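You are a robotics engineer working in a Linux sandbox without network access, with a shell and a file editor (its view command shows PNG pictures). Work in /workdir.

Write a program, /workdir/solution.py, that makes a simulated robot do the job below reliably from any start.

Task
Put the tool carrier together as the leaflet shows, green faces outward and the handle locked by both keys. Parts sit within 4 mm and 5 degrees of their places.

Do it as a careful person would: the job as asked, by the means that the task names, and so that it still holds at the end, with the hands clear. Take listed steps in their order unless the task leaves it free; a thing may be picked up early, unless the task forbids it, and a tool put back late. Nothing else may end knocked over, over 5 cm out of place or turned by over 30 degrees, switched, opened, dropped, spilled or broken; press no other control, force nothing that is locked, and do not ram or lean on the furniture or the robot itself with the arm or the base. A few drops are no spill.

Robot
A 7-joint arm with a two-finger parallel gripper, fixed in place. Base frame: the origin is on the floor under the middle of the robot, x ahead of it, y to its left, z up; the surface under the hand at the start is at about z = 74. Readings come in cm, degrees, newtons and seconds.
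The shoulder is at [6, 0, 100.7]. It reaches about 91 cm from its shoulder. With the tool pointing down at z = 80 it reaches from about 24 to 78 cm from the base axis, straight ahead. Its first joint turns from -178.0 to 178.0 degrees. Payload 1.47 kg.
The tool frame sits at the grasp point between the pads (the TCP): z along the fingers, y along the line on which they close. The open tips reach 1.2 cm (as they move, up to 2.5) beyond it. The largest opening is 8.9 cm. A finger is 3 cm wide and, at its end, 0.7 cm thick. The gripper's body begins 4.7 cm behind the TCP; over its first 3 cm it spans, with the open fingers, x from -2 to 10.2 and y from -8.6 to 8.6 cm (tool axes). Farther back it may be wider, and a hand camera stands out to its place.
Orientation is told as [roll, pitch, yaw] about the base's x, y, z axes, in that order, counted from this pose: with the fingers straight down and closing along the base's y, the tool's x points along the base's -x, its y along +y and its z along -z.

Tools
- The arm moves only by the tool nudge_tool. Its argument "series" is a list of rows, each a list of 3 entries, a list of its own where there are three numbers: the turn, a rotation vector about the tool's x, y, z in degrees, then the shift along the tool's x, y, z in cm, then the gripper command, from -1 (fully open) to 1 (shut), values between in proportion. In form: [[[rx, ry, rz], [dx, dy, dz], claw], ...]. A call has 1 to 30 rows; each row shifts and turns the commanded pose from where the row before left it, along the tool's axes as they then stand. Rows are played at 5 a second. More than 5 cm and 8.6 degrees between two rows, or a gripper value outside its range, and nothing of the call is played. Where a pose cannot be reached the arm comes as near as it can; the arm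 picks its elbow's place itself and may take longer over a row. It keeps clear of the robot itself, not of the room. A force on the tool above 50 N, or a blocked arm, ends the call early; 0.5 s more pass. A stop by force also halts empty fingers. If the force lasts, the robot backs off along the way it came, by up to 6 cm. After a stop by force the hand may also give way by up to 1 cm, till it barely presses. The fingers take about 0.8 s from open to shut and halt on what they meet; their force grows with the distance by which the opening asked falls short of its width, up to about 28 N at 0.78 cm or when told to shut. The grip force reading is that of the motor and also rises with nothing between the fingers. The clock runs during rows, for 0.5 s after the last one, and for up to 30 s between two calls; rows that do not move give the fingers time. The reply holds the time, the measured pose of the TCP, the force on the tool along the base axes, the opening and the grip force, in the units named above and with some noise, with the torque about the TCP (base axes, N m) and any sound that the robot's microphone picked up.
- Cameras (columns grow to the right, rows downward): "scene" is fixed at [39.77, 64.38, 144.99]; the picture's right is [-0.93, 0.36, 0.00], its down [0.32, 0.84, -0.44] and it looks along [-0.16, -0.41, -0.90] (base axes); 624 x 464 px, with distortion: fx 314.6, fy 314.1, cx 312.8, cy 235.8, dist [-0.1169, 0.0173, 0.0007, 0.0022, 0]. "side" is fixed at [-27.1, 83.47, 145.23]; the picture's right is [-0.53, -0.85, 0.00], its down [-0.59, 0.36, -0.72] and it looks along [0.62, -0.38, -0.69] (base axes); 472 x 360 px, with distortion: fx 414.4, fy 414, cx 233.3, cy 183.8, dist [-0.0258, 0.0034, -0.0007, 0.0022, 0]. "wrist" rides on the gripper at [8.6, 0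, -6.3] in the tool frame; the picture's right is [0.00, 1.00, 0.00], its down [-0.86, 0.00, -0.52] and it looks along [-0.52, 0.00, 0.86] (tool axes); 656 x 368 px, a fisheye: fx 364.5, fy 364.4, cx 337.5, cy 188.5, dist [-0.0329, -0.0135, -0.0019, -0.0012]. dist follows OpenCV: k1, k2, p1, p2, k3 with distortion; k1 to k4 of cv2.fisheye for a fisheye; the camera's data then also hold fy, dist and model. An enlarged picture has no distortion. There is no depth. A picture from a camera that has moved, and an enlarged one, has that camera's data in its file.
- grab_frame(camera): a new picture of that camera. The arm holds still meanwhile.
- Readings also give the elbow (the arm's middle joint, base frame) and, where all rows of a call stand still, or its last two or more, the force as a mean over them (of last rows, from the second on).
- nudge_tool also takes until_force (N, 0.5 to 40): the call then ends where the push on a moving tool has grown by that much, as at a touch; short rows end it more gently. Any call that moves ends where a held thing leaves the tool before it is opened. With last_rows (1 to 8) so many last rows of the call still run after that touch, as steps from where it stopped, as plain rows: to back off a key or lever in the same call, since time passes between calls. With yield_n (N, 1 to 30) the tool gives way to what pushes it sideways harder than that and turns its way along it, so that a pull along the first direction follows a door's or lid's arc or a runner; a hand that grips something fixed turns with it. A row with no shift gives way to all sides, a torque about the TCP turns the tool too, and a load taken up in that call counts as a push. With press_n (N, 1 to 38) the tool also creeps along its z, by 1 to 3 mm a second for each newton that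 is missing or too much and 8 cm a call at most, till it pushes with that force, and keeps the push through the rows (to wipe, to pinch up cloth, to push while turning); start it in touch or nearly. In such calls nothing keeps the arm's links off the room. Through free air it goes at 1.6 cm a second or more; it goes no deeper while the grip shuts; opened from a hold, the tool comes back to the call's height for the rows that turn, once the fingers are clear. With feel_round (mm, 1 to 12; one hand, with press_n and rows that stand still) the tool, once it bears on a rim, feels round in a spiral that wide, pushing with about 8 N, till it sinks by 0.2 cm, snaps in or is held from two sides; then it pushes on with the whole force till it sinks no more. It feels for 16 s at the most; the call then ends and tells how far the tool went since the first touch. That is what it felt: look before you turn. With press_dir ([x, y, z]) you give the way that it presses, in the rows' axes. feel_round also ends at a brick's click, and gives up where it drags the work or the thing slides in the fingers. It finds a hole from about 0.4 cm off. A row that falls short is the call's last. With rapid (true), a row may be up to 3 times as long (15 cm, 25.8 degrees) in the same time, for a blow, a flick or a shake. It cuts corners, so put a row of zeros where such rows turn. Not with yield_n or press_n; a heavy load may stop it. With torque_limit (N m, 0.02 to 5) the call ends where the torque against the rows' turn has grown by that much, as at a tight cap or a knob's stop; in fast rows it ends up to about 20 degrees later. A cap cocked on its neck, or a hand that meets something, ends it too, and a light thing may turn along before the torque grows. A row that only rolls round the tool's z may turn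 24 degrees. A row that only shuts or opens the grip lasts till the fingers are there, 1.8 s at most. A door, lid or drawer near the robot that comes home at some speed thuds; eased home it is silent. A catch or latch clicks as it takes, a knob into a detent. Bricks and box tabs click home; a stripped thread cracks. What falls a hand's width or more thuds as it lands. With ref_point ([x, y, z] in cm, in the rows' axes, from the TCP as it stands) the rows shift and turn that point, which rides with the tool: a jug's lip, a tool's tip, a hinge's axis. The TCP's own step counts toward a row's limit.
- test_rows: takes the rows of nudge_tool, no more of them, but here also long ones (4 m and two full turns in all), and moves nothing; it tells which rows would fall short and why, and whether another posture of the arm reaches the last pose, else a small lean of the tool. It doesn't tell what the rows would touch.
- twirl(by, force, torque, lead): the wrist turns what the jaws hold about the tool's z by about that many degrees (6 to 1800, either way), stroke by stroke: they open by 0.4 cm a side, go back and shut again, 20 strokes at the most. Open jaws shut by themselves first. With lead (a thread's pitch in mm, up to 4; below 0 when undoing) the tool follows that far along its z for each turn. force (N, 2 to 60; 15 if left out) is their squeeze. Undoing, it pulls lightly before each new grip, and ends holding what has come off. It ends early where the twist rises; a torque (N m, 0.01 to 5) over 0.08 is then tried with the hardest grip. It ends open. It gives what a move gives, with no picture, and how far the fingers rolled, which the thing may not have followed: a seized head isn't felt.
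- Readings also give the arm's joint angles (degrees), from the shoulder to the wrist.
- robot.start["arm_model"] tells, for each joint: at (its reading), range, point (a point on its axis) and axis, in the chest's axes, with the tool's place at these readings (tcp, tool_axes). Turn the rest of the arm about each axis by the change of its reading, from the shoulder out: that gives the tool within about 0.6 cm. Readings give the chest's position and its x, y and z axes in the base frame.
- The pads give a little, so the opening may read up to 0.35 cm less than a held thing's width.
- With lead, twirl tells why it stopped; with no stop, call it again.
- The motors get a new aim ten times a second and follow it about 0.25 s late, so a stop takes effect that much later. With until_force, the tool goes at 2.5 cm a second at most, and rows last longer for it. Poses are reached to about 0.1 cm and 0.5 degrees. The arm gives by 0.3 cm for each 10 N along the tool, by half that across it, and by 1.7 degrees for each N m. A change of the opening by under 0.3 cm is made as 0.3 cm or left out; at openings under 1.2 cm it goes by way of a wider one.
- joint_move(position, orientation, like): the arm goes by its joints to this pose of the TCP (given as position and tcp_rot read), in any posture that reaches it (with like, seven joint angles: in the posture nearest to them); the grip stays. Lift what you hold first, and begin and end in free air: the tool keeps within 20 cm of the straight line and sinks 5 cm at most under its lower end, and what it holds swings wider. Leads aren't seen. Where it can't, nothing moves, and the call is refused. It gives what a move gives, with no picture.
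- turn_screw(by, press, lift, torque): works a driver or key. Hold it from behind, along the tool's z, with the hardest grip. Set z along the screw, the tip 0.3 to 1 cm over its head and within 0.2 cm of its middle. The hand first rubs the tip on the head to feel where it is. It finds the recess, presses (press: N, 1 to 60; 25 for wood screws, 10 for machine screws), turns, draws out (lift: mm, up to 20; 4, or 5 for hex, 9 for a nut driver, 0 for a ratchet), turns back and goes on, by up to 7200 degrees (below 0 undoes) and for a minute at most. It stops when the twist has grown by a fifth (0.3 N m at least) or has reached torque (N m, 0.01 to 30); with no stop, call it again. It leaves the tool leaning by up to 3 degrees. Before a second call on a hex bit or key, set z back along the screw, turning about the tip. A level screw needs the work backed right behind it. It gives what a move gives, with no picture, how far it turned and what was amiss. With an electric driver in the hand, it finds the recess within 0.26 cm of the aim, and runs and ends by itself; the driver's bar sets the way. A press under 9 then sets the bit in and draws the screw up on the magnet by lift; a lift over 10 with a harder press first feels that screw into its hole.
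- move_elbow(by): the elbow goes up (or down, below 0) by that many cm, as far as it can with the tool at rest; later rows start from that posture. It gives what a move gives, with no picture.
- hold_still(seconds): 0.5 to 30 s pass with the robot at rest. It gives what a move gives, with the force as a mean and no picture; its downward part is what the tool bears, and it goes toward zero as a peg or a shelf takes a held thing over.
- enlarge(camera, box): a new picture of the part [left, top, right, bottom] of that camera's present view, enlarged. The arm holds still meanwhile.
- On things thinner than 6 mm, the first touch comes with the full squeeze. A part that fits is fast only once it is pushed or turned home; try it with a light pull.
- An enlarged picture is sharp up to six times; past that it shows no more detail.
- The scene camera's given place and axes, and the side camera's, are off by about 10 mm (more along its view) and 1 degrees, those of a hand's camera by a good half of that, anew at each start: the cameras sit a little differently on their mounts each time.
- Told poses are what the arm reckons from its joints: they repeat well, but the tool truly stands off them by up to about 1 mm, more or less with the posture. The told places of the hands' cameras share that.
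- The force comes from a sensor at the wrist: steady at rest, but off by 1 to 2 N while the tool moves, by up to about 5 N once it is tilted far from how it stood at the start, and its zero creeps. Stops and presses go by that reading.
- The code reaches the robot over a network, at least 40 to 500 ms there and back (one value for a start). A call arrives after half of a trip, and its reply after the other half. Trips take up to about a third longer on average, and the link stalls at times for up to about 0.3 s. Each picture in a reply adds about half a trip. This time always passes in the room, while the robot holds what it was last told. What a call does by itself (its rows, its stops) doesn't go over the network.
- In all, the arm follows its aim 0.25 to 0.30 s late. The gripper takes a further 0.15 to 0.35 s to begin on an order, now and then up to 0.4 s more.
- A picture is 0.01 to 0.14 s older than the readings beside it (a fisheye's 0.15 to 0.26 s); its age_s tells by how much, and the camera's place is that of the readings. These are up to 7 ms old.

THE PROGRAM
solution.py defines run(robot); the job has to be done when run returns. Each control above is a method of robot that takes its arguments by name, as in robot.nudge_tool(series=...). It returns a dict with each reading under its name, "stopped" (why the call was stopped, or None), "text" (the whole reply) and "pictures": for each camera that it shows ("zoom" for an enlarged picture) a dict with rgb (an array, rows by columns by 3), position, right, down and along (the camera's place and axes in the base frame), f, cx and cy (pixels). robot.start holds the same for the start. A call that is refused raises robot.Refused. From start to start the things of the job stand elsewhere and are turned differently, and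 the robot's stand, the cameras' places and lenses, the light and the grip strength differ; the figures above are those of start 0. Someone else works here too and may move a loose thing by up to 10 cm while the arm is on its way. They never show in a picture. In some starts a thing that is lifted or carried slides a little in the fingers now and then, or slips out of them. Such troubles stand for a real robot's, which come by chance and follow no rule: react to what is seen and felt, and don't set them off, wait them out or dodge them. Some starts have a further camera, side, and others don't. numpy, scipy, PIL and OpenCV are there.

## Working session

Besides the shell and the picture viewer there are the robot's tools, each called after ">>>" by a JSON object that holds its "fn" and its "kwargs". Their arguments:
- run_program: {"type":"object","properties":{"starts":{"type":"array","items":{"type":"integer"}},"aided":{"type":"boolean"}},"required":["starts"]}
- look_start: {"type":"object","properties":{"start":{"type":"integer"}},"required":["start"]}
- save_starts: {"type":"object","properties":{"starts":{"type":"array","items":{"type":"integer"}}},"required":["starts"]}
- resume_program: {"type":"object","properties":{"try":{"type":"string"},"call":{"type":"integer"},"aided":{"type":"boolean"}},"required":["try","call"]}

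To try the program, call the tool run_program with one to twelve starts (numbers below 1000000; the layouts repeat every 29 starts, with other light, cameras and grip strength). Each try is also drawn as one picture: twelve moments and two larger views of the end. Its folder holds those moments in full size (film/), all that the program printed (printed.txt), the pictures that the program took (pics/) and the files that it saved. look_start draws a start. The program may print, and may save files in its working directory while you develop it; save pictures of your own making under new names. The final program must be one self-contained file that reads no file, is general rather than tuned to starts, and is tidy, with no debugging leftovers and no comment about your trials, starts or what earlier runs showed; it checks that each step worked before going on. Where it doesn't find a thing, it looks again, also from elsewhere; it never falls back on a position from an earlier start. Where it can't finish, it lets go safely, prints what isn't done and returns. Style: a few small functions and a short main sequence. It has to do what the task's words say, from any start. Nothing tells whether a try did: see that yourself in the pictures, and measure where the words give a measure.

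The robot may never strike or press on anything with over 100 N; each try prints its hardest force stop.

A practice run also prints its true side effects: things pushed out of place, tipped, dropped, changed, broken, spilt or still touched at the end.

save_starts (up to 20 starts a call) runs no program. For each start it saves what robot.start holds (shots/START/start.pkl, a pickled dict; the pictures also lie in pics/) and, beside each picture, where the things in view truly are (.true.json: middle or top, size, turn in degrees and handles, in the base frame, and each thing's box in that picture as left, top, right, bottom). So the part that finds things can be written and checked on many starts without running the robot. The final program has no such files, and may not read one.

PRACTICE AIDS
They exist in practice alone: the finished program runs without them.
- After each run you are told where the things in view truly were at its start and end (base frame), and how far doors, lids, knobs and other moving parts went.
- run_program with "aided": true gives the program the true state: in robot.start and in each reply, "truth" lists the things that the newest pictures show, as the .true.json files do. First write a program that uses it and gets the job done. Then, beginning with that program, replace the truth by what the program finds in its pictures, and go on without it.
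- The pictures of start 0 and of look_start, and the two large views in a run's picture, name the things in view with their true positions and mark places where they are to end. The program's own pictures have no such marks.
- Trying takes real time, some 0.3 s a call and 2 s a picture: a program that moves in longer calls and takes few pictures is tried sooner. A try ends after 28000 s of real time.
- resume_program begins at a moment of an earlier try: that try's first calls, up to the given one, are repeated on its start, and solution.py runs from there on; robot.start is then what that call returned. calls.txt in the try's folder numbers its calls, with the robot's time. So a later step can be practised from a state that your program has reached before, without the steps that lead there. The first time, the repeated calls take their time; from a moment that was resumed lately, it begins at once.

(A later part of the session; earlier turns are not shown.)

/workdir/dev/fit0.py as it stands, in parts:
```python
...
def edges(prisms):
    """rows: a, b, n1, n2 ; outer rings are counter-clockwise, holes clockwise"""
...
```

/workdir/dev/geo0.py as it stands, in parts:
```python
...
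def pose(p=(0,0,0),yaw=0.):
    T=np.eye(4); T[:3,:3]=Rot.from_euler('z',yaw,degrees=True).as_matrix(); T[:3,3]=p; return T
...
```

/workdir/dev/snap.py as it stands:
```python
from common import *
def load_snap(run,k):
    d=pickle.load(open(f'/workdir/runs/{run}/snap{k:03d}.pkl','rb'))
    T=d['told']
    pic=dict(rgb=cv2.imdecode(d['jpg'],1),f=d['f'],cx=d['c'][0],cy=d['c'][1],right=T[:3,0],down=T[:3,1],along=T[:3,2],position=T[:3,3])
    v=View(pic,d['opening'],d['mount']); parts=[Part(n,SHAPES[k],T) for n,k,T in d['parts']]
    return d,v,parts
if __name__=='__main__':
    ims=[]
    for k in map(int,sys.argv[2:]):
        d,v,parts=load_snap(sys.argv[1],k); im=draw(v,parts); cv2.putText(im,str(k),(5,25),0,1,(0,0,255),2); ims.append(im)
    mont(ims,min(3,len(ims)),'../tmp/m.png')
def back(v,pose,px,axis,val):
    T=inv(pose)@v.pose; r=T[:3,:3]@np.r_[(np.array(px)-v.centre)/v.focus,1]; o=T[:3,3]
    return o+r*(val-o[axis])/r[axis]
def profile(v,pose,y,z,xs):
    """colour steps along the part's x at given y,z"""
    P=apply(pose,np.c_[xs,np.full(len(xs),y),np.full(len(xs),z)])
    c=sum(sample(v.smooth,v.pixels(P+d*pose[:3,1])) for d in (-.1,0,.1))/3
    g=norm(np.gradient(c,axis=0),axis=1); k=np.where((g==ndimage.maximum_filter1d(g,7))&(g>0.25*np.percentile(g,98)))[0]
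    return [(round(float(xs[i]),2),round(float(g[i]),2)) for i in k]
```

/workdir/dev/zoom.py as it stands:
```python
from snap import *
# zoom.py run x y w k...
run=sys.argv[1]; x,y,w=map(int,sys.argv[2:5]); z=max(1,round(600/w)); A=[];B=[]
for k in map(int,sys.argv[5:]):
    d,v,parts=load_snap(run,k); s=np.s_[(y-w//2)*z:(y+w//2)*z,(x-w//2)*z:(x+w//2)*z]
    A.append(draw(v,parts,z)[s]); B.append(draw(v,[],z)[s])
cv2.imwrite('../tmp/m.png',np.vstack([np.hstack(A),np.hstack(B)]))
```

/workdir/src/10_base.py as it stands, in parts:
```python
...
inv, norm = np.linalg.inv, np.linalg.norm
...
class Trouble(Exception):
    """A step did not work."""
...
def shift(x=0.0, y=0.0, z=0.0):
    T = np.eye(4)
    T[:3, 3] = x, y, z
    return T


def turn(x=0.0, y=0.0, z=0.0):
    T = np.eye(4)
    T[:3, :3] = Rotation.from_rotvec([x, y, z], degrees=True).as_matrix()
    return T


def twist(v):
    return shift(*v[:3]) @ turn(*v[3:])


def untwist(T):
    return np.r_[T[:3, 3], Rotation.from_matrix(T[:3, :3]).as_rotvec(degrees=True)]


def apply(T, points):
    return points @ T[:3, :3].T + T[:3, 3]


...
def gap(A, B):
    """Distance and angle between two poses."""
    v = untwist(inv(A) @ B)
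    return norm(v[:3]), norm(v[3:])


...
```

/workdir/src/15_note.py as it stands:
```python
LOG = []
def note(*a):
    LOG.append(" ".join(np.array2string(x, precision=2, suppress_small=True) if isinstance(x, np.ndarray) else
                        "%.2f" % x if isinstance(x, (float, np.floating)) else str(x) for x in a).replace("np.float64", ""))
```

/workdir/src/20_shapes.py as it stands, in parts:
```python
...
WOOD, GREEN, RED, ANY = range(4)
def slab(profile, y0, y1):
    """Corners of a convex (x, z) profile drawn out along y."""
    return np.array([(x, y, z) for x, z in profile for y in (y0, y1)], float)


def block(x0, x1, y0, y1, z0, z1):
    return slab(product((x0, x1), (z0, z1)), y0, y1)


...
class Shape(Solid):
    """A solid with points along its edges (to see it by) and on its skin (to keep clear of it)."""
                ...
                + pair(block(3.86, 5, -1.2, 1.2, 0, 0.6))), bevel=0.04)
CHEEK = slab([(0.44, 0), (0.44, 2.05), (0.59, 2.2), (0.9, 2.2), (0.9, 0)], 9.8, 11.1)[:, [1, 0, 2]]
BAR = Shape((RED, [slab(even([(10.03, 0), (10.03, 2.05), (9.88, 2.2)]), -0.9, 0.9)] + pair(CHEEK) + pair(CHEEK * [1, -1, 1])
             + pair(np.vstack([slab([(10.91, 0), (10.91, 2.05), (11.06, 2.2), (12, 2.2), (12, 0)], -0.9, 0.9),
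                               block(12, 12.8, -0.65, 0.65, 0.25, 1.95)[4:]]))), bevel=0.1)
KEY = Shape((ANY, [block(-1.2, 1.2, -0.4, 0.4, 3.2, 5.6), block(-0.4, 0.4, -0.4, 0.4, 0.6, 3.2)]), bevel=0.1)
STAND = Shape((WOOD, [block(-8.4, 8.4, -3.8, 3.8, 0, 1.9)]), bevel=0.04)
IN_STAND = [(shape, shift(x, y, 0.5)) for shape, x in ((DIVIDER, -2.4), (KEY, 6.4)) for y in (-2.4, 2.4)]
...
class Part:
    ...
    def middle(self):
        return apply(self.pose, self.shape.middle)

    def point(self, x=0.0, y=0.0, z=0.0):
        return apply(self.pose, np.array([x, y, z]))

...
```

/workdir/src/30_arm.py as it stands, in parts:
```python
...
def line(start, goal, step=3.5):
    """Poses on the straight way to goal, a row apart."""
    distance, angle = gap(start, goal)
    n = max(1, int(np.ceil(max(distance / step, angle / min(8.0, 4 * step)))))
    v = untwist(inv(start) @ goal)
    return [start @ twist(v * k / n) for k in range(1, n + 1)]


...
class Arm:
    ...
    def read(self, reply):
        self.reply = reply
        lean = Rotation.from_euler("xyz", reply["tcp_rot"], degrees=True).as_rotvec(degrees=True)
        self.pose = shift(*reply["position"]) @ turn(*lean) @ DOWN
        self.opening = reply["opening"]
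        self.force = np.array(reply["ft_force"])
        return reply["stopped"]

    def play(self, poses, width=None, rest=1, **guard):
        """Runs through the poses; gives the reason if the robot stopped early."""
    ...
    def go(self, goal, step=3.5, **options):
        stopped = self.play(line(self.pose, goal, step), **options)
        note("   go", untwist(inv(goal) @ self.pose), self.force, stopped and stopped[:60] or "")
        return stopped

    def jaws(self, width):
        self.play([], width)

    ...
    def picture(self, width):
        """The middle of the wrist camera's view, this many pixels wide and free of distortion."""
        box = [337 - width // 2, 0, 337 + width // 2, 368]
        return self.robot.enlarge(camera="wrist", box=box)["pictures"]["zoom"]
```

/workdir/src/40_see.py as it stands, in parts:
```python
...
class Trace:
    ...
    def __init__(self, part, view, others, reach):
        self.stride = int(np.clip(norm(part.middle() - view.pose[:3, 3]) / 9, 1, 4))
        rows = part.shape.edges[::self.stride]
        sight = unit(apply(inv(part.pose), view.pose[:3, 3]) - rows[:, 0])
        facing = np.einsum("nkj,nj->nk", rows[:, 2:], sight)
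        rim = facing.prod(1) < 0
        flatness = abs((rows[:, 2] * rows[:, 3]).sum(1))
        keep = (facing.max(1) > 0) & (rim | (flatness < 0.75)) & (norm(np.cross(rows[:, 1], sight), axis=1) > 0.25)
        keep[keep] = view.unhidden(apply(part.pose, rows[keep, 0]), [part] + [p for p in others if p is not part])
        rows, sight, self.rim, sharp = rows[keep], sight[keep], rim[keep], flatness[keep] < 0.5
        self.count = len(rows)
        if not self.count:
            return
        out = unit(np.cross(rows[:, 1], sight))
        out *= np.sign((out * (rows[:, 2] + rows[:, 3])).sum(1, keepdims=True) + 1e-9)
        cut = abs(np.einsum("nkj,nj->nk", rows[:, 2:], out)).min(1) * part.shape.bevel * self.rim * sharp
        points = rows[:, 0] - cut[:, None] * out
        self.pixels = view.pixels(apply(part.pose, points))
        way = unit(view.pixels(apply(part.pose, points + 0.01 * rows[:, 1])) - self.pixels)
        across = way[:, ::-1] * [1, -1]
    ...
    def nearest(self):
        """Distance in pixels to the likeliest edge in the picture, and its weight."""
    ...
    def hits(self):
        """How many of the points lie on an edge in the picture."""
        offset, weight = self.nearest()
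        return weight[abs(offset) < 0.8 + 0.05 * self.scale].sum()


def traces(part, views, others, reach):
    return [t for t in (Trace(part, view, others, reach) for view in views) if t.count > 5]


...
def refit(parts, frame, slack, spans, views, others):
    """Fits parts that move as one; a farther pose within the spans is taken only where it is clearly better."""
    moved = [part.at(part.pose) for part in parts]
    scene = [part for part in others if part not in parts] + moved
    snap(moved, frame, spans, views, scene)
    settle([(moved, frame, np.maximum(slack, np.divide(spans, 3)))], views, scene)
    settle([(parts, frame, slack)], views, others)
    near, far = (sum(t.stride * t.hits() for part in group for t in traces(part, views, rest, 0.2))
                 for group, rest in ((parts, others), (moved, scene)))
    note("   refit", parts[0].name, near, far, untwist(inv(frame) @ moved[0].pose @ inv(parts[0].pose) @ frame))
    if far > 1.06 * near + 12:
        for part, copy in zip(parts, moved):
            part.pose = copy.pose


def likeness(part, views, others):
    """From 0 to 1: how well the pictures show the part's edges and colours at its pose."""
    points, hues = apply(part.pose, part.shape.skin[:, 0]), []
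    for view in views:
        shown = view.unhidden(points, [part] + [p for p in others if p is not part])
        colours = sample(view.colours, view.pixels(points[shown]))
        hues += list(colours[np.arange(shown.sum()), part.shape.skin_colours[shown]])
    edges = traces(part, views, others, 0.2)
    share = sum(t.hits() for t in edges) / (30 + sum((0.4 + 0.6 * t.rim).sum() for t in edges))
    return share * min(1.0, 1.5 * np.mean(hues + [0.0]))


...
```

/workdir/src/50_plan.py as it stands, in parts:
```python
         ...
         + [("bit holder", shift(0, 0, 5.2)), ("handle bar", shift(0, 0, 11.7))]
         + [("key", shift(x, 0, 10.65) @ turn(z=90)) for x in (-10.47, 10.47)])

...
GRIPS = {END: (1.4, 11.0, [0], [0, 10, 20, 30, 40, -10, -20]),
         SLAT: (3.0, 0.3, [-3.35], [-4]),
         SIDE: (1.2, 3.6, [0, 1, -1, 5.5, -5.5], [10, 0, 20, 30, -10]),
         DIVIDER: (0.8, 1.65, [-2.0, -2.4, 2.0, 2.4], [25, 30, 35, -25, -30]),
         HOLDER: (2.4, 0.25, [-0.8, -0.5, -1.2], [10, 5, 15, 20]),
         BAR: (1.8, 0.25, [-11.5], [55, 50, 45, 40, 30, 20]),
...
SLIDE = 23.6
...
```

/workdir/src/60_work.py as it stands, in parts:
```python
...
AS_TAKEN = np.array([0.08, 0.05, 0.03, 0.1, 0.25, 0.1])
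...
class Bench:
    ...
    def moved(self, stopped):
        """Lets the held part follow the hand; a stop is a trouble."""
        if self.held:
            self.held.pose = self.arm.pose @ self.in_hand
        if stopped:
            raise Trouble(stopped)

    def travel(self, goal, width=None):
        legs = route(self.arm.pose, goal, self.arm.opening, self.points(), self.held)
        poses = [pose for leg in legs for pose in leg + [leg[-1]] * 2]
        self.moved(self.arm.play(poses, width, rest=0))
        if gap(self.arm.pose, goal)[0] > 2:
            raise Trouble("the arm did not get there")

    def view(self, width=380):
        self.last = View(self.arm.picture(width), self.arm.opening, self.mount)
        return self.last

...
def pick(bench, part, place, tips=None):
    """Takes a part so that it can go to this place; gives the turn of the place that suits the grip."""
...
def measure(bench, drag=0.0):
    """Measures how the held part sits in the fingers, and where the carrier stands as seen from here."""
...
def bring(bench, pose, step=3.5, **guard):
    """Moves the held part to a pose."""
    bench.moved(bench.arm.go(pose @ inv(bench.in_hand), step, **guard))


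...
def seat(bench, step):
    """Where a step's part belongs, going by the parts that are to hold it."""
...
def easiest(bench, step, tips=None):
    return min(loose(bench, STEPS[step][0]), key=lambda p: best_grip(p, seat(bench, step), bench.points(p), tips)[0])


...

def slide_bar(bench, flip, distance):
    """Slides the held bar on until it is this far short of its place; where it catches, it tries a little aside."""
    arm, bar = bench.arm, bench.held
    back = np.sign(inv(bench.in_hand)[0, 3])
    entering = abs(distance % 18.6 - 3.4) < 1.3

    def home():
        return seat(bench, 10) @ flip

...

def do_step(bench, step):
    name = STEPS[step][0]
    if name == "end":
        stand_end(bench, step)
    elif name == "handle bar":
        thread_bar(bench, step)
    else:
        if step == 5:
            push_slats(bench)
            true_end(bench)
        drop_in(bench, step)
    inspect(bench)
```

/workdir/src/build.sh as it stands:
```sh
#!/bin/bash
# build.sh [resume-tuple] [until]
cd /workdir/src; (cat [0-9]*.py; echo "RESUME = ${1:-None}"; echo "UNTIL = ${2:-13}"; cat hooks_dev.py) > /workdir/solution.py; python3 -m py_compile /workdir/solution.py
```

View /workdir/tmp/m.png

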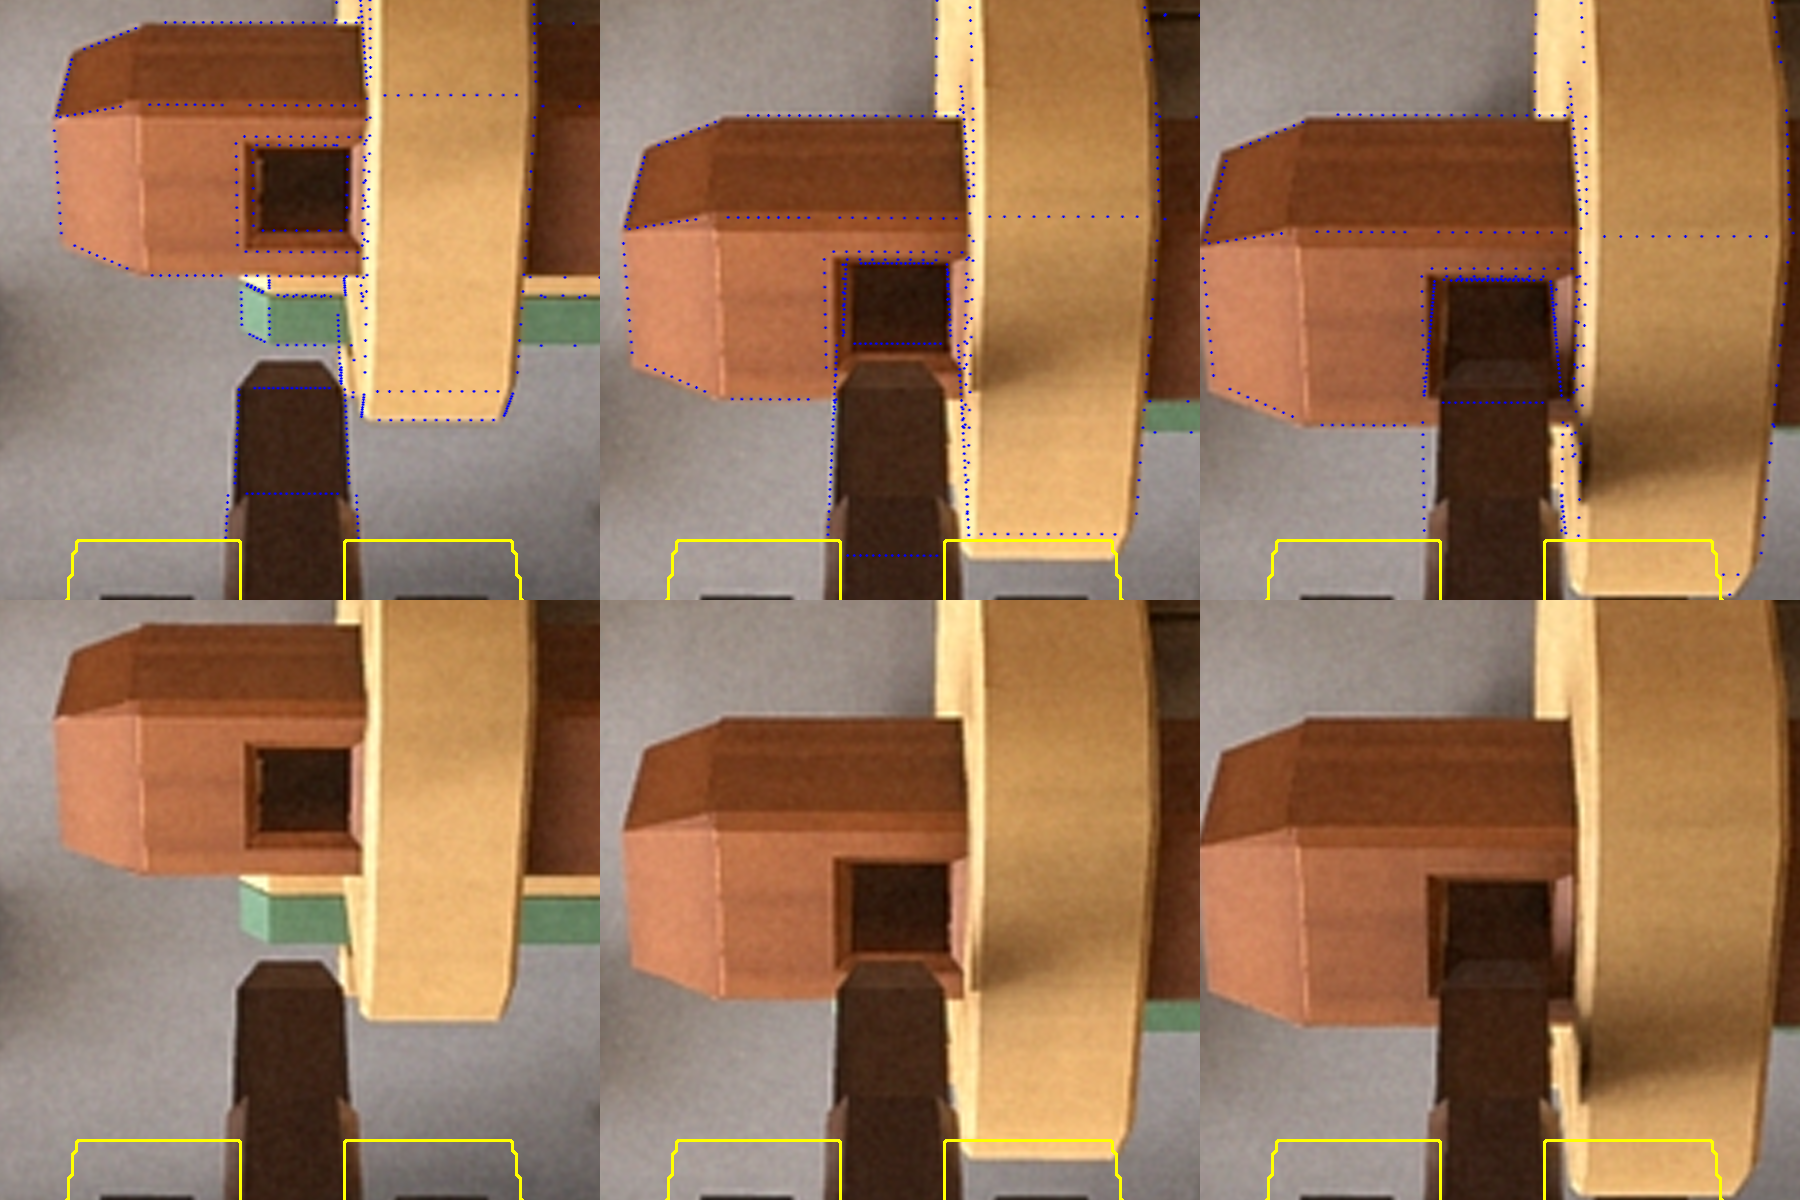

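```bash
cd /workdir/src; python3 - <<'EOF'
def sub(f,a,b,n=1):
    s=open(f).read(); assert a in s,(f,a); open(f,'w').write(s.replace(a,b) if n==0 else s.replace(a,b,n))
sub('20_shapes.py','''CHEEK = slab([(0.44, 0), (0.44, 2.05), (0.59, 2.2), (0.9, 2.2), (0.9, 0)], 9.8, 11.1)''','''CHEEK = slab([(0.43, 0), (0.43, 2.08), (0.55, 2.2), (0.9, 2.2), (0.9, 0)], 9.8, 11.1)''')
sub('20_shapes.py','(10.03, 2.05), (9.88, 2.2)','(10.03, 2.08), (9.91, 2.2)')
sub('20_shapes.py','(10.91, 0), (10.91, 2.05), (11.06, 2.2)','(10.89, 0), (10.89, 2.08), (11.01, 2.2)')
sub('20_shapes.py','''KEY = Shape((ANY, [block(-1.2, 1.2, -0.4, 0.4, 3.2, 5.6), block(-0.4, 0.4, -0.4, 0.4, 0.6, 3.2)]), bevel=0.1)''',
'''KEY = Shape((ANY, [block(-1.2, 1.2, -0.4, 0.4, 3.2, 5.6),
                   np.vstack([block(-0.4, 0.4, -0.4, 0.4, 0.6, 3.2), slab([(-0.22, 0), (0.22, 0)], -0.22, 0.22)])]))''')
sub('50_plan.py','(-10.47, 10.47)','(-10.46, 10.46)')
sub('40_see.py','''        self.stride = int(np.clip(norm(part.middle() - view.pose[:3, 3]) / 9, 1, 4))
        rows = part.shape.edges[::self.stride]
''','''        index = np.arange(0, len(part.shape.edges), int(np.clip(norm(part.middle() - view.pose[:3, 3]) / 9, 1, 4)))
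        rows = part.shape.edges[index]
''')
sub('40_see.py','''        self.count = len(rows)
''','''        self.index, self.count = index[keep], len(rows)
''')
sub('40_see.py','''        """How many of the points lie on an edge in the picture."""
        offset, weight = self.nearest()
        return weight[abs(offset) < 0.8 + 0.05 * self.scale].sum()''','''        """How well each point lies on an edge in the picture."""
        offset, weight = self.nearest()
        return weight * (abs(offset) < 0.8 + 0.05 * self.scale)''')
sub('40_see.py','sum(t.hits() for t in edges)','sum(t.hits().sum() for t in edges)')
sub('40_see.py','''    near, far = (sum(t.stride * t.hits() for part in group for t in traces(part, views, rest, 0.2))
                 for group, rest in ((parts, others), (moved, scene)))
''','''    here, there = ({(k, t.view, i): hit for k, part in enumerate(group) for t in traces(part, views, rest, 0.2)
                    for i, hit in zip(t.index, t.hits())} for group, rest in ((parts, others), (moved, scene)))
    near, far = (sum(hits[point] for point in here.keys() & there.keys()) for hits in (here, there))
''')
sub('40_see.py','1.06 * near + 12','1.05 * near + 5')
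s=open('60_work.py').read()
a=s.index('def slide_bar('); b=s.index('def do_step(')
s=s[:a]+'''def bar_pose(bench, flip, short, aside=0.0, up=0.0):
    """Where the held bar is when it is this far short of its place, with its tip a little aside and up."""
    back = np.sign(inv(bench.in_hand)[0, 3])
    pivot = min(11.5, 9.3 - short) if short < 9.3 else 11.5
    swing = turn(0, *np.degrees(np.array([up, -aside]) * back / (12 + pivot)))
    return seat(bench, 10) @ flip @ shift(back * (short + pivot)) @ swing @ shift(-back * pivot)


def slide_bar(bench, flip, short, step=0.3):
    """Slides the held bar along itself until it is this far short of its place; tells whether it went freely."""
    arm, bar = bench.arm, bench.held
    way = -np.sign(inv(bench.in_hand)[0, 3]) * bar.pose[:3, 0]
    length, free = gap(seat(bench, 10) @ flip, bar.pose)[0] - short, arm.force
    t0 = [apply(inv(seat(bench, 10)), bar.point() + k * way)[1:] for k in (12, -6)]
    arm.play(line(arm.aim, shift(*length * way) @ arm.aim, step), rest=3, until_force=5)
    bench.moved(None)
    resistance = (free - arm.force) @ way
    note("  slide", short, *t0, *[apply(inv(seat(bench, 10)), bar.point() + k * way)[1:] for k in (12, -6)], resistance)
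    measure(bench, abs(length))
    return resistance < 1.3 and gap(seat(bench, 10) @ flip, bar.pose)[0] < short + 0.25


def enter_hole(bench, flip, short):
    """Lines the bar up before a hole and slides its tip in; where that catches, it tries again a little aside."""
    arm = bench.arm
    for aside in (0, 0.06, -0.06, 0, 0.12, -0.12) * 3:
        # The arm sets a direction exactly only by a turn that is not too small, so it comes by way of a nod.
        bring(bench, bar_pose(bench, flip, short + 0.3), 0.4)
        bring(bench, bar_pose(bench, flip, short + 0.3, aside, 0.65))
        arm.aim = arm.pose
        # A tip that runs low wedges itself in the hole, while one that runs high is pressed down and slips in.
        bring(bench, bar_pose(bench, flip, short, aside, 0.12), rest=3)
        if slide_bar(bench, flip, short - 1.6, 0.12):
            return
    raise Trouble("the handle bar catches in a hole")


def thread_bar(bench, step):
    """Slides the bar through both ends, held by its tail."""
    bar = easiest(bench, step)
    flip = pick(bench, bar, seat(bench, step))
    bench.travel(bar_pose(bench, flip, SLIDE) @ inv(bench.in_hand))
    measure(bench)
    for _ in range(4): enter_hole(bench, flip, 23.1)
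    for short in (19, 15, 10, 5):
        bring(bench, bar_pose(bench, flip, gap(seat(bench, 10) @ flip, bar.pose)[0]), rest=3)
        slide_bar(bench, flip, short)
    for _ in range(5): enter_hole(bench, flip, 4.5)
    for short in (1, 0):
        bring(bench, bar_pose(bench, flip, gap(seat(bench, 10) @ flip, bar.pose)[0]), rest=3)
        slide_bar(bench, flip, short, 0.2)
    bench.arm.jaws(GRIPS[BAR][0] + 0.8)
    bench.held = None
    bench.built.append(bar)
    bench.moved(bench.arm.go(bench.arm.pose @ shift(z=-5), 1.0))


'''+s[b:]
open('60_work.py','w').write(s)
EOF
./build.sh "('018_start0',10)"; cd ../dev; cat > t_ref.py <<'EOF'
from snap import *
d0,_,p0=load_snap('023_start0',22)
for k in (22,23,24):
    d,v,parts=load_snap('023_start0',k); h=parts[d['held']]
    for dv in ([0,0,0,0,0,0],[0,0,.5,0,0,0],[.4,0,0,0,0,0],[0,0,0,0,5,0],[-.3,0,-.6,0,-4,0],[0,0,-.3,0,0,0]):
        f=v.tool@shift(z=1.5); true=v.tool@d0['in_hand']; h.pose=f@twist(dv)@inv(f)@true
        refit([h],f,AS_TAKEN,[1,0,1,0,8,0],[v],parts); print(k,dv,S.LOG[-1][12:28],untwist(inv(f)@h.pose@inv(true)@f).round(2))
EOF
python3 t_ref.py
```

```text
22 [0, 0, 0, 0, 0, 0]  102.72 111.73 [ [ 0.12  0.01  0.01 -0.    0.11  0.  ]
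22 [0, 0, 0.5, 0, 0, 0]  92.88 82.07 [ 0 [-0.1   0.01  0.49  0.   -0.1   0.  ]
22 [0.4, 0, 0, 0, 0, 0]  87.29 93.07 [ 0 [ 0.19  0.01 -0.02 -0.   -0.14  0.  ]
22 [0, 0, 0, 0, 5, 0]  83.33 115.33 [- [-0.14  0.01  0.2  -0.    2.06  0.  ]
22 [-0.3, 0, -0.6, 0, -4, 0]  23.31 78.76 [ 0 [-0.14  0.01  0.2  -0.    2.1   0.  ]
22 [0, 0, -0.3, 0, 0, 0]  107.83 114.34 [ [ 0.23  0.01 -0.28 -0.    0.2   0.  ]
23 [0, 0, 0, 0, 0, 0]  94.17 113.39 [- [-0.11  0.02  0.16 -0.    2.66  0.  ]
23 [0, 0, 0.5, 0, 0, 0]  54.17 42.30 [   [-0.03  0.02  0.5  -0.   -0.01  0.  ]
23 [0.4, 0, 0, 0, 0, 0]  102.98 115.93 [ [-0.07  0.02  0.13 -0.    2.48  0.  ]
23 [0, 0, 0, 0, 5, 0]  72.76 117.91 [- [-0.18  0.02  0.23 -0.    2.99  0.  ]
23 [-0.3, 0, -0.6, 0, -4, 0]  50.77 78.78 [ 0 [-0.18  0.02  0.23 -0.    2.99  0.  ]
23 [0, 0, -0.3, 0, 0, 0]  93.03 111.43 [- [-0.09  0.01  0.16 -0.    2.2   0.  ]
24 [0, 0, 0, 0, 0, 0]  100.83 92.92 [- [ 0.14  0.03  0.01 -0.01  0.14  0.  ]
24 [0, 0, 0.5, 0, 0, 0]  82.54 86.68 [ 1 [-0.07  0.03  0.5  -0.01 -0.1   0.  ]
24 [0.4, 0, 0, 0, 0, 0]  98.10 98.70 [ 1 [ 0.21  0.03 -0.02 -0.01 -0.09  0.  ]
24 [0, 0, 0, 0, 5, 0]  72.68 75.30 [ 0 [ 0.04  0.02  0.   -0.    5.04  0.  ]
24 [-0.3, 0, -0.6, 0, -4, 0]  31.88 74.47 [ 0 [-0.08  0.03  0.15 -0.01  2.03  0.  ]
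24 [0, 0, -0.3, 0, 0, 0]  71.20 111.43 [- [-0.14  0.03  0.19 -0.01  2.46  0.  ]
```

>>> {"fn": "resume_program", "kwargs": {"try": "018_start0", "call": 282, "aided": true}}

```text
start 0: the program ran to its end; ended at 1340 s after 279 calls; force stops 0; side effects: none; picture: runs/024_start0/film.png
truly, at the start (base frame, cm): carrier end middle [33.3, 57.9, 81.5], turned -47.0 degrees; carrier end middle [57.6, 35.9, 81.5], turned -138.0 degrees; floor slat middle [47.7, 54.7, 74.7], turned 54.0 degrees; floor slat middle [51.4, 45.2, 74.7], turned 48.0 degrees; floor slat middle [51.0, 17.9, 74.7], turned -40.0 degrees; carrier side middle [31.4, 69.1, 77.2], turned 61.0 degrees; carrier divider middle [21.4, 45.0, 76.4], turned 61.0 degrees; handle key middle [29.1, 40.8, 77.3], turned 61.0 degrees; carrier side middle [19.4, 67.8, 77.2], turned -127.0 degrees; carrier divider middle [23.8, 49.2, 76.4], turned 61.0 degrees; handle key middle [31.5, 45.0, 77.3], turned 61.0 degrees; bit holder middle [38.1, 34.5, 74.8], turned -141.0 degrees; handle bar middle [16.9, 76.4, 75.1], turned 50.0 degrees; slotted stand middle [24.7, 46.0, 74.9], turned -29.0 degrees
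truly, at the end (base frame, cm): carrier end middle [67.9, 19.1, 81.5], turned 138.0 degrees; carrier end middle [55.0, 30.4, 81.5], turned -42.0 degrees; floor slat middle [63.5, 27.0, 75.9], turned -41.0 degrees; floor slat middle [59.4, 22.5, 75.9], turned -41.0 degrees; floor slat middle [61.5, 24.8, 75.9], turned 139.0 degrees; carrier side middle [65.0, 28.6, 77.2], turned 139.0 degrees; carrier divider middle [64.0, 22.4, 78.5], turned 138.0 degrees; handle key middle [69.4, 17.7, 87.5], turned 139.0 degrees; carrier side middle [58.0, 20.8, 77.2], turned -41.0 degrees; carrier divider middle [58.9, 26.9, 78.5], turned 138.0 degrees; handle key middle [53.6, 31.6, 87.5], turned 138.0 degrees; bit holder middle [61.4, 24.7, 80.0], turned -41.0 degrees; handle bar middle [61.5, 24.7, 86.8], turned -41.0 degrees; walnut rail middle [68.3, 11.9, 74.9], turned 45.0 degrees; soccer ball middle [81.6, 39.3, 84.2], turned -51.0 degrees; walnut rail middle [73.7, 6.5, 74.9], turned 46.0 degrees
```

```bash
cd /workdir; grep -E "slide|key|lower|wriggle|Trouble" runs/024_start0/log.txt | cut -c1-150
```

```text
  slide 21.50 [0.08 0.19] [0.03 0.08] [0.03 0.28] [-0.02  0.17] 2.49
  slide 21.50 [-0.15  0.08] [-0.06  0.02] [-0.16  0.11] [-0.07  0.05] 2.89
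  slide 21.50 [0.13 0.16] [ 0.08 -0.  ] [0.11 0.26] [0.05 0.1 ] 2.33
  slide 21.50 [-0.15  0.11] [-0.02  0.  ] [-0.16  0.16] [-0.02  0.05] 2.55
  slide 21.50 [-0.04  0.21] [0.03 0.05] [-0.07  0.22] [-0.01  0.06] 0.01
  slide 21.50 [0.07 0.05] [ 0.09 -0.04] [0.02 0.17] [0.04 0.08] 2.34
  slide 21.50 [-0.09  0.12] [-0.05  0.05] [-0.11 -0.  ] [-0.07 -0.07] 0.26
  slide 21.50 [0.01 0.16] [0.02 0.02] [0.04 0.19] [0.05 0.05] -0.35
  slide 21.50 [0.01 0.06] [0.01 0.  ] [0.08 0.06] [ 0.08 -0.  ] 2.43
  slide 21.50 [0.09 0.11] [0.04 0.03] [0.03 0.12] [-0.02  0.04] 0.12
  slide 19 [ 0.06 -0.01] [0.02 0.01] [ 0.07 -0.03] [ 0.04 -0.01] 0.44
  slide 15 [ 0.09 -0.04] [ 0.04 -0.02] [0.01 0.01] [-0.04  0.03] -0.37
  slide 10 [-0.    0.04] [-0.01  0.04] [-0.06 -0.02] [-0.07 -0.02] -0.27
  slide 5 [-0.09  0.02] [-0.04 -0.  ] [-0.01 -0.03] [ 0.04 -0.05] -0.44
  slide 2.90 [-0.04  0.1 ] [-0.05 -0.01] [-0.02  0.14] [-0.03  0.02] 0.54
  slide 2.90 [-0.17  0.12] [-0.06 -0.04] [-0.08  0.18] [0.03 0.02] 1.23
  slide 2.90 [-0.01  0.09] [-0.04 -0.06] [-0.04  0.19] [-0.07  0.04] 2.49
  slide 2.90 [-0.01  0.08] [-0.  0.] [-0.    0.02] [ 0.01 -0.06] 0.01
  slide 2.90 [-0.03  0.08] [-0.02 -0.03] [-0.05  0.07] [-0.04 -0.04] 0.70
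  slide 2.90 [-0.02  0.06] [ 0.01 -0.05] [-0.04  0.13] [-0.01  0.01] 2.34
  slide 2.90 [0.04 0.05] [-0.04  0.  ] [0.07 0.04] [-0.   -0.01] 0.12
  slide 2.90 [0.07 0.  ] [ 0.06 -0.05] [ 0.09 -0.01] [ 0.08 -0.07] 1.03
  slide 2.90 [-0.06  0.11] [ 0.   -0.01] [-0.08  0.23] [-0.02  0.1 ] 1.99
  slide 2.90 [0.07 0.08] [-0.01 -0.04] [0.07 0.09] [-0.02 -0.03] 1.20
  slide 2.90 [-0.06  0.14] [-0.01 -0.01] [-0.09  0.15] [-0.03 -0.  ] 1.16
  slide 2.90 [-0.16  0.24] [0.02 0.03] [-0.17  0.26] [0.01 0.05] 1.00
  slide 2.90 [0.21 0.2 ] [0.01 0.01] [0.24 0.27] [0.04 0.08] 1.56
  slide 2.90 [-0.01  0.22] [ 0.03 -0.  ] [-0.03  0.23] [0.01 0.01] 1.93
  slide 2.90 [-0.13  0.11] [-0.04 -0.02] [-0.13  0.08] [-0.04 -0.05] 2.98
  slide 2.90 [0.1  0.12] [ 0.04 -0.05] [0.05 0.12] [-0.02 -0.05] 2.31
  slide 2.90 [-0.12  0.17] [-0.03  0.04] [-0.17  0.22] [-0.08  0.09] 2.91
  slide 2.90 [-0.1  0.1] [-0.01 -0.02] [-0.09  0.07] [ 0.01 -0.05] 2.77
  slide 2.90 [0.19 0.2 ] [-0.03  0.03] [0.2  0.19] [-0.02  0.02] 2.68
  slide 2.90 [-0.12  0.09] [-0.03 -0.01] [-0.21  0.11] [-0.12  0.02] 3.07
  slide 2.90 [-0.13  0.15] [-0.04 -0.05] [-0.11  0.19] [-0.02 -0.  ] 3.03
  slide 2.90 [0.11 0.18] [0.06 0.  ] [0.05 0.19] [0.   0.01] 2.49
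  slide 2.90 [0.06 0.11] [ 0.01 -0.03] [0.03 0.13] [-0.01 -0.01] 0.34
  slide 2.90 [0.1  0.15] [ 0.03 -0.01] [0.05 0.16] [-0.02  0.  ] 2.40
  slide 2.90 [-0.07  0.17] [-0.01  0.01] [-0.07  0.22] [-0.02  0.05] 2.69
  slide 2.90 [0.03 0.08] [-0.02 -0.02] [0.04 0.1 ] [-0.01  0.  ] 2.97
  slide 2.90 [0.03 0.01] [ 0.05 -0.07] [0.04 0.07] [ 0.06 -0.  ] 0.00
  slide 2.90 [-0.05  0.22] [-0.04 -0.03] [-0.02  0.3 ] [-0.01  0.06] 1.98
  slide 2.90 [-0.04  0.18] [-0.   -0.03] [-0.02  0.24] [0.01 0.03] 2.29
  slide 2.90 [0.05 0.13] [-0.02 -0.04] [0.03 0.17] [-0.04  0.  ] -0.01
  slide 1 [ 0.01 -0.05] [-0.01  0.01] [0.01 0.03] [-0.02  0.09] -0.34
  slide 0 [-0.04  0.05] [-0.03  0.01] [0.02 0.06] [0.02 0.02] -0.41
pick key 0.92 [0.   0.   7.01] 0.00 1.70 0 [60.42 46.93 81.52 90.18 -0.   -0.  ]
  sight key 0.69 [ 0.04  0.02 -0.02 -0.06 -0.01 -0.33] #50
   refit key 89.44 93.22 [ 0.19  0.02  1.28 -0.01 -9.64 -0.  ]
   truth handle key [-0.01 -0.02 -0.05] tilt 1 z [-0.05 -0.06]
   refit key 86.88 88.34 [ 0.81  0.05  0.16 -0.01 -8.88  0.  ]
   truth handle key [-0.08 -0.04  0.03] tilt 1 z [0.03 0.02]
  lower [-0.01 -0.05  0.06 -0.02  0.2  -0.2 ] [-0.2  0.  -1.2]
  inspect key 0.69 moved [-0.02 -0.01 -0.11  0.2   0.32  0.57] off [ 0.02  0.04 -0.07 -0.2  -0.32  0.63] #53
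pick key 0.80 [0.   0.   7.01] 0.00 2.80 0 [60.36 51.78 81.51 89.87  0.   -0.  ]
  sight key 0.68 [-0.06  0.01 -0.01 -0.04 -0.02 -0.05] #54
   refit key 93.76 88.35 [ 0.53  0.06  0.86 -0.03 -5.79 -0.01]
   truth handle key [-0.1  -0.07 -0.03] tilt 1 z [-0.03  0.07]
   refit key 90.82 106.64 [-0.34 -0.    0.25  0.    2.61 -0.  ]
   truth handle key [-0.25 -0.13  0.29] tilt 1 z [0.29 0.23]
  lower [-0.05 -0.01  0.27 -0.04  0.14  0.04] [ 0.7  0.9 -1.8]
  wriggle [ 0.09 -0.04  0.08 -0.04  0.14  0.04] [-0.4 -0.3 -1. ]
  lower [-0.02  0.04  0.08 -0.04  0.04  0.04] [ 0.6  0.4 -1.5]
  inspect key 0.76 moved [-0.09  0.04  0.02  0.01 -0.16  0.46] off [ 0.09  0.05 -0.07 -0.2  -0.12  0.74]
  inspect key 0.64 moved [-0.18  0.05  0.02 -0.08 -0.11  0.35] off [ 0.09  0.09 -0.    0.08  0.11  0.12] #57
```

```bash
cd /workdir/src; python3 - <<'EOF'
def sub(f,a,b,n=1):
    s=open(f).read(); assert a in s,(f,a); open(f,'w').write(s.replace(a,b) if n==0 else s.replace(a,b,n))
sub('20_shapes.py','''KEY = Shape((ANY, [block(-1.2, 1.2, -0.4, 0.4, 3.2, 5.6),
                   np.vstack([block(-0.4, 0.4, -0.4, 0.4, 0.6, 3.2), slab([(-0.22, 0), (0.22, 0)], -0.22, 0.22)])]))''',
'''KEY = Shape((ANY, [np.vstack([block(-1.2, 1.2, -0.3, 0.3, 3.3, 5.5), block(-1.1, 1.1, -0.4, 0.4, 3.3, 5.5),
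                              block(-1.1, 1.1, -0.3, 0.3, 3.2, 5.6)]),
                   np.vstack([block(-0.4, 0.4, -0.4, 0.4, 0.6, 3.2), slab([(-0.22, 0), (0.22, 0)], -0.22, 0.22)])]), bevel=0)''')
s=open('60_work.py').read()
a=s.index('def bar_pose('); b=s.index('def do_step(')
s=s[:a]+'''# How far short of its place the bar is halted for a look, and the offsets of its tip that are tried where it catches.
BAR_STOPS = (21.5, 20.5, 18.5, 15.0, 10.0, 4.6, 2.9, 2.0, 1.0, 0.0)
BAR_OFFSETS = ((0, 0.07), (0.06, 0.05), (-0.06, 0.05), (0, 0.15), (0, -0.02), (0.12, 0.08), (-0.12, 0.08))


def slide_bar(bench, home, back, start, stop, offset):
    """Lines the held bar up at one distance from its home and slides it to the other; tells whether it went freely."""
    arm, bar = bench.arm, bench.held
    bring(bench, home @ shift(back * start), 0.4, rest=3)
    error = apply(home, np.array([back * (start - 12), *offset])) - bar.point(-12 * back)
    way, free = -back * home[:3, 0], arm.force
    entering = any(start > mouth > stop for mouth in (22, 3.4))
    aim = shift(*entering * np.clip(error, -0.1, 0.1) + 0.12 * way * np.sign(start - stop)) @ arm.aim
    goal = shift(*way * ((start - stop) - (aim - arm.pose)[:3, 3] @ way)) @ aim
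    t0 = [apply(inv(home), bar.point() + k * way)[1:] for k in (12, -6)]
    arm.play([aim] + line(aim, goal, 0.12 if entering else 0.3), rest=3, until_force=5)
    bench.moved(None)
    note("  slide", stop, offset, *t0, *[apply(inv(home), bar.point() + k * way)[1:] for k in (12, -6)], (free - arm.force) @ way)
    return (free - arm.force) @ way < 1.3


def thread_bar(bench, step):
    """Slides the bar through both ends, held by its tail."""
    bar = easiest(bench, step)
    flip = pick(bench, bar, seat(bench, step))
    back = np.sign(inv(bench.in_hand)[0, 3])
    bench.travel(seat(bench, step) @ flip @ shift(back * SLIDE) @ inv(bench.in_hand))
    free, catches, length = True, 0, 0
    while True:
        measure(bench, length)
        home = seat(bench, step) @ flip
        short = back * (inv(home) @ bar.pose)[0, 3]
        if abs(short) < 0.1 + 0.02 * catches * free:
            break
        catches += not free or short < 0.6
        if catches > 25:
            raise Trouble("the handle bar catches in a hole")
        stop = next((stop for stop in BAR_STOPS if stop < short - 0.25 * free), 0.0)
        start = min(short + 1.1 * (not free), 23.1)
        free = slide_bar(bench, home, back, start, stop, BAR_OFFSETS[catches % len(BAR_OFFSETS)])
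        length = abs(short - stop)
    bench.arm.jaws(GRIPS[BAR][0] + 0.8)
    bench.held = None
    bench.built.append(bar)
    bench.moved(bench.arm.go(bench.arm.pose @ shift(z=-5), 1.0))


'''+s[b:]
s=s.replace("if abs(short) < 0.1 + 0.02 * catches * free:","if abs(short) < 0.12:")
open('60_work.py','w').write(s)
EOF
./build.sh; cd ../dev; python3 t_ref.py; python3 zoom.py 023_start0 335 400 200 22
```

```text
22 [0, 0, 0, 0, 0, 0]  114.13 110.79 [ [0.08 0.01 0.01 0.   0.08 0.  ]
22 [0, 0, 0.5, 0, 0, 0]  107.74 117.28 [ [-0.14  0.01  0.49  0.   -0.14  0.  ]
22 [0.4, 0, 0, 0, 0, 0]  117.06 117.11 [ [ 0.15  0.01 -0.02 -0.   -0.14  0.  ]
22 [0, 0, 0, 0, 5, 0]  78.91 117.04 [  [-0.01  0.01  0.1   0.    0.68  0.  ]
22 [-0.3, 0, -0.6, 0, -4, 0]  27.03 29.29 [-0 [-0.28 -0.02 -0.6   0.01 -3.98  0.  ]
22 [0, 0, -0.3, 0, 0, 0]  103.41 107.46 [ [ 0.2   0.01 -0.28 -0.    0.16  0.  ]
23 [0, 0, 0, 0, 0, 0]  108.34 117.63 [ [ 0.08  0.02  0.01 -0.    0.05  0.  ]
23 [0, 0, 0.5, 0, 0, 0]  95.39 117.83 [  [ 0.06  0.02  0.02 -0.    1.4   0.  ]
23 [0.4, 0, 0, 0, 0, 0]  99.49 120.86 [- [ 0.06  0.02  0.03 -0.    1.11  0.  ]
23 [0, 0, 0, 0, 5, 0]  89.71 123.55 [- [-0.03  0.02  0.11 -0.    1.29  0.  ]
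23 [-0.3, 0, -0.6, 0, -4, 0]  55.68 82.06 [ 0 [ 0.02  0.02  0.07 -0.    0.49  0.  ]
23 [0, 0, -0.3, 0, 0, 0]  79.16 101.17 [- [ 0.02  0.02  0.07 -0.    0.39  0.  ]
24 [0, 0, 0, 0, 0, 0]  120.80 118.63 [ [ 0.1   0.03  0.01 -0.01  0.13  0.  ]
24 [0, 0, 0.5, 0, 0, 0]  95.25 83.60 [ 0 [-0.11  0.03  0.49 -0.01 -0.11  0.  ]
24 [0.4, 0, 0, 0, 0, 0]  73.88 94.84 [-0 [ 0.37  0.01 -0.37 -0.    7.45  0.  ]
24 [0, 0, 0, 0, 5, 0]  95.63 98.55 [ 0 [-0.    0.02 -0.   -0.    5.05  0.  ]
24 [-0.3, 0, -0.6, 0, -4, 0]  33.08 76.77 [ 0 [ 0.08  0.03  0.01 -0.01  0.46  0.  ]
24 [0, 0, -0.3, 0, 0, 0]  79.90 110.07 [- [-0.17  0.03  0.21 -0.01  1.99  0.  ]
```

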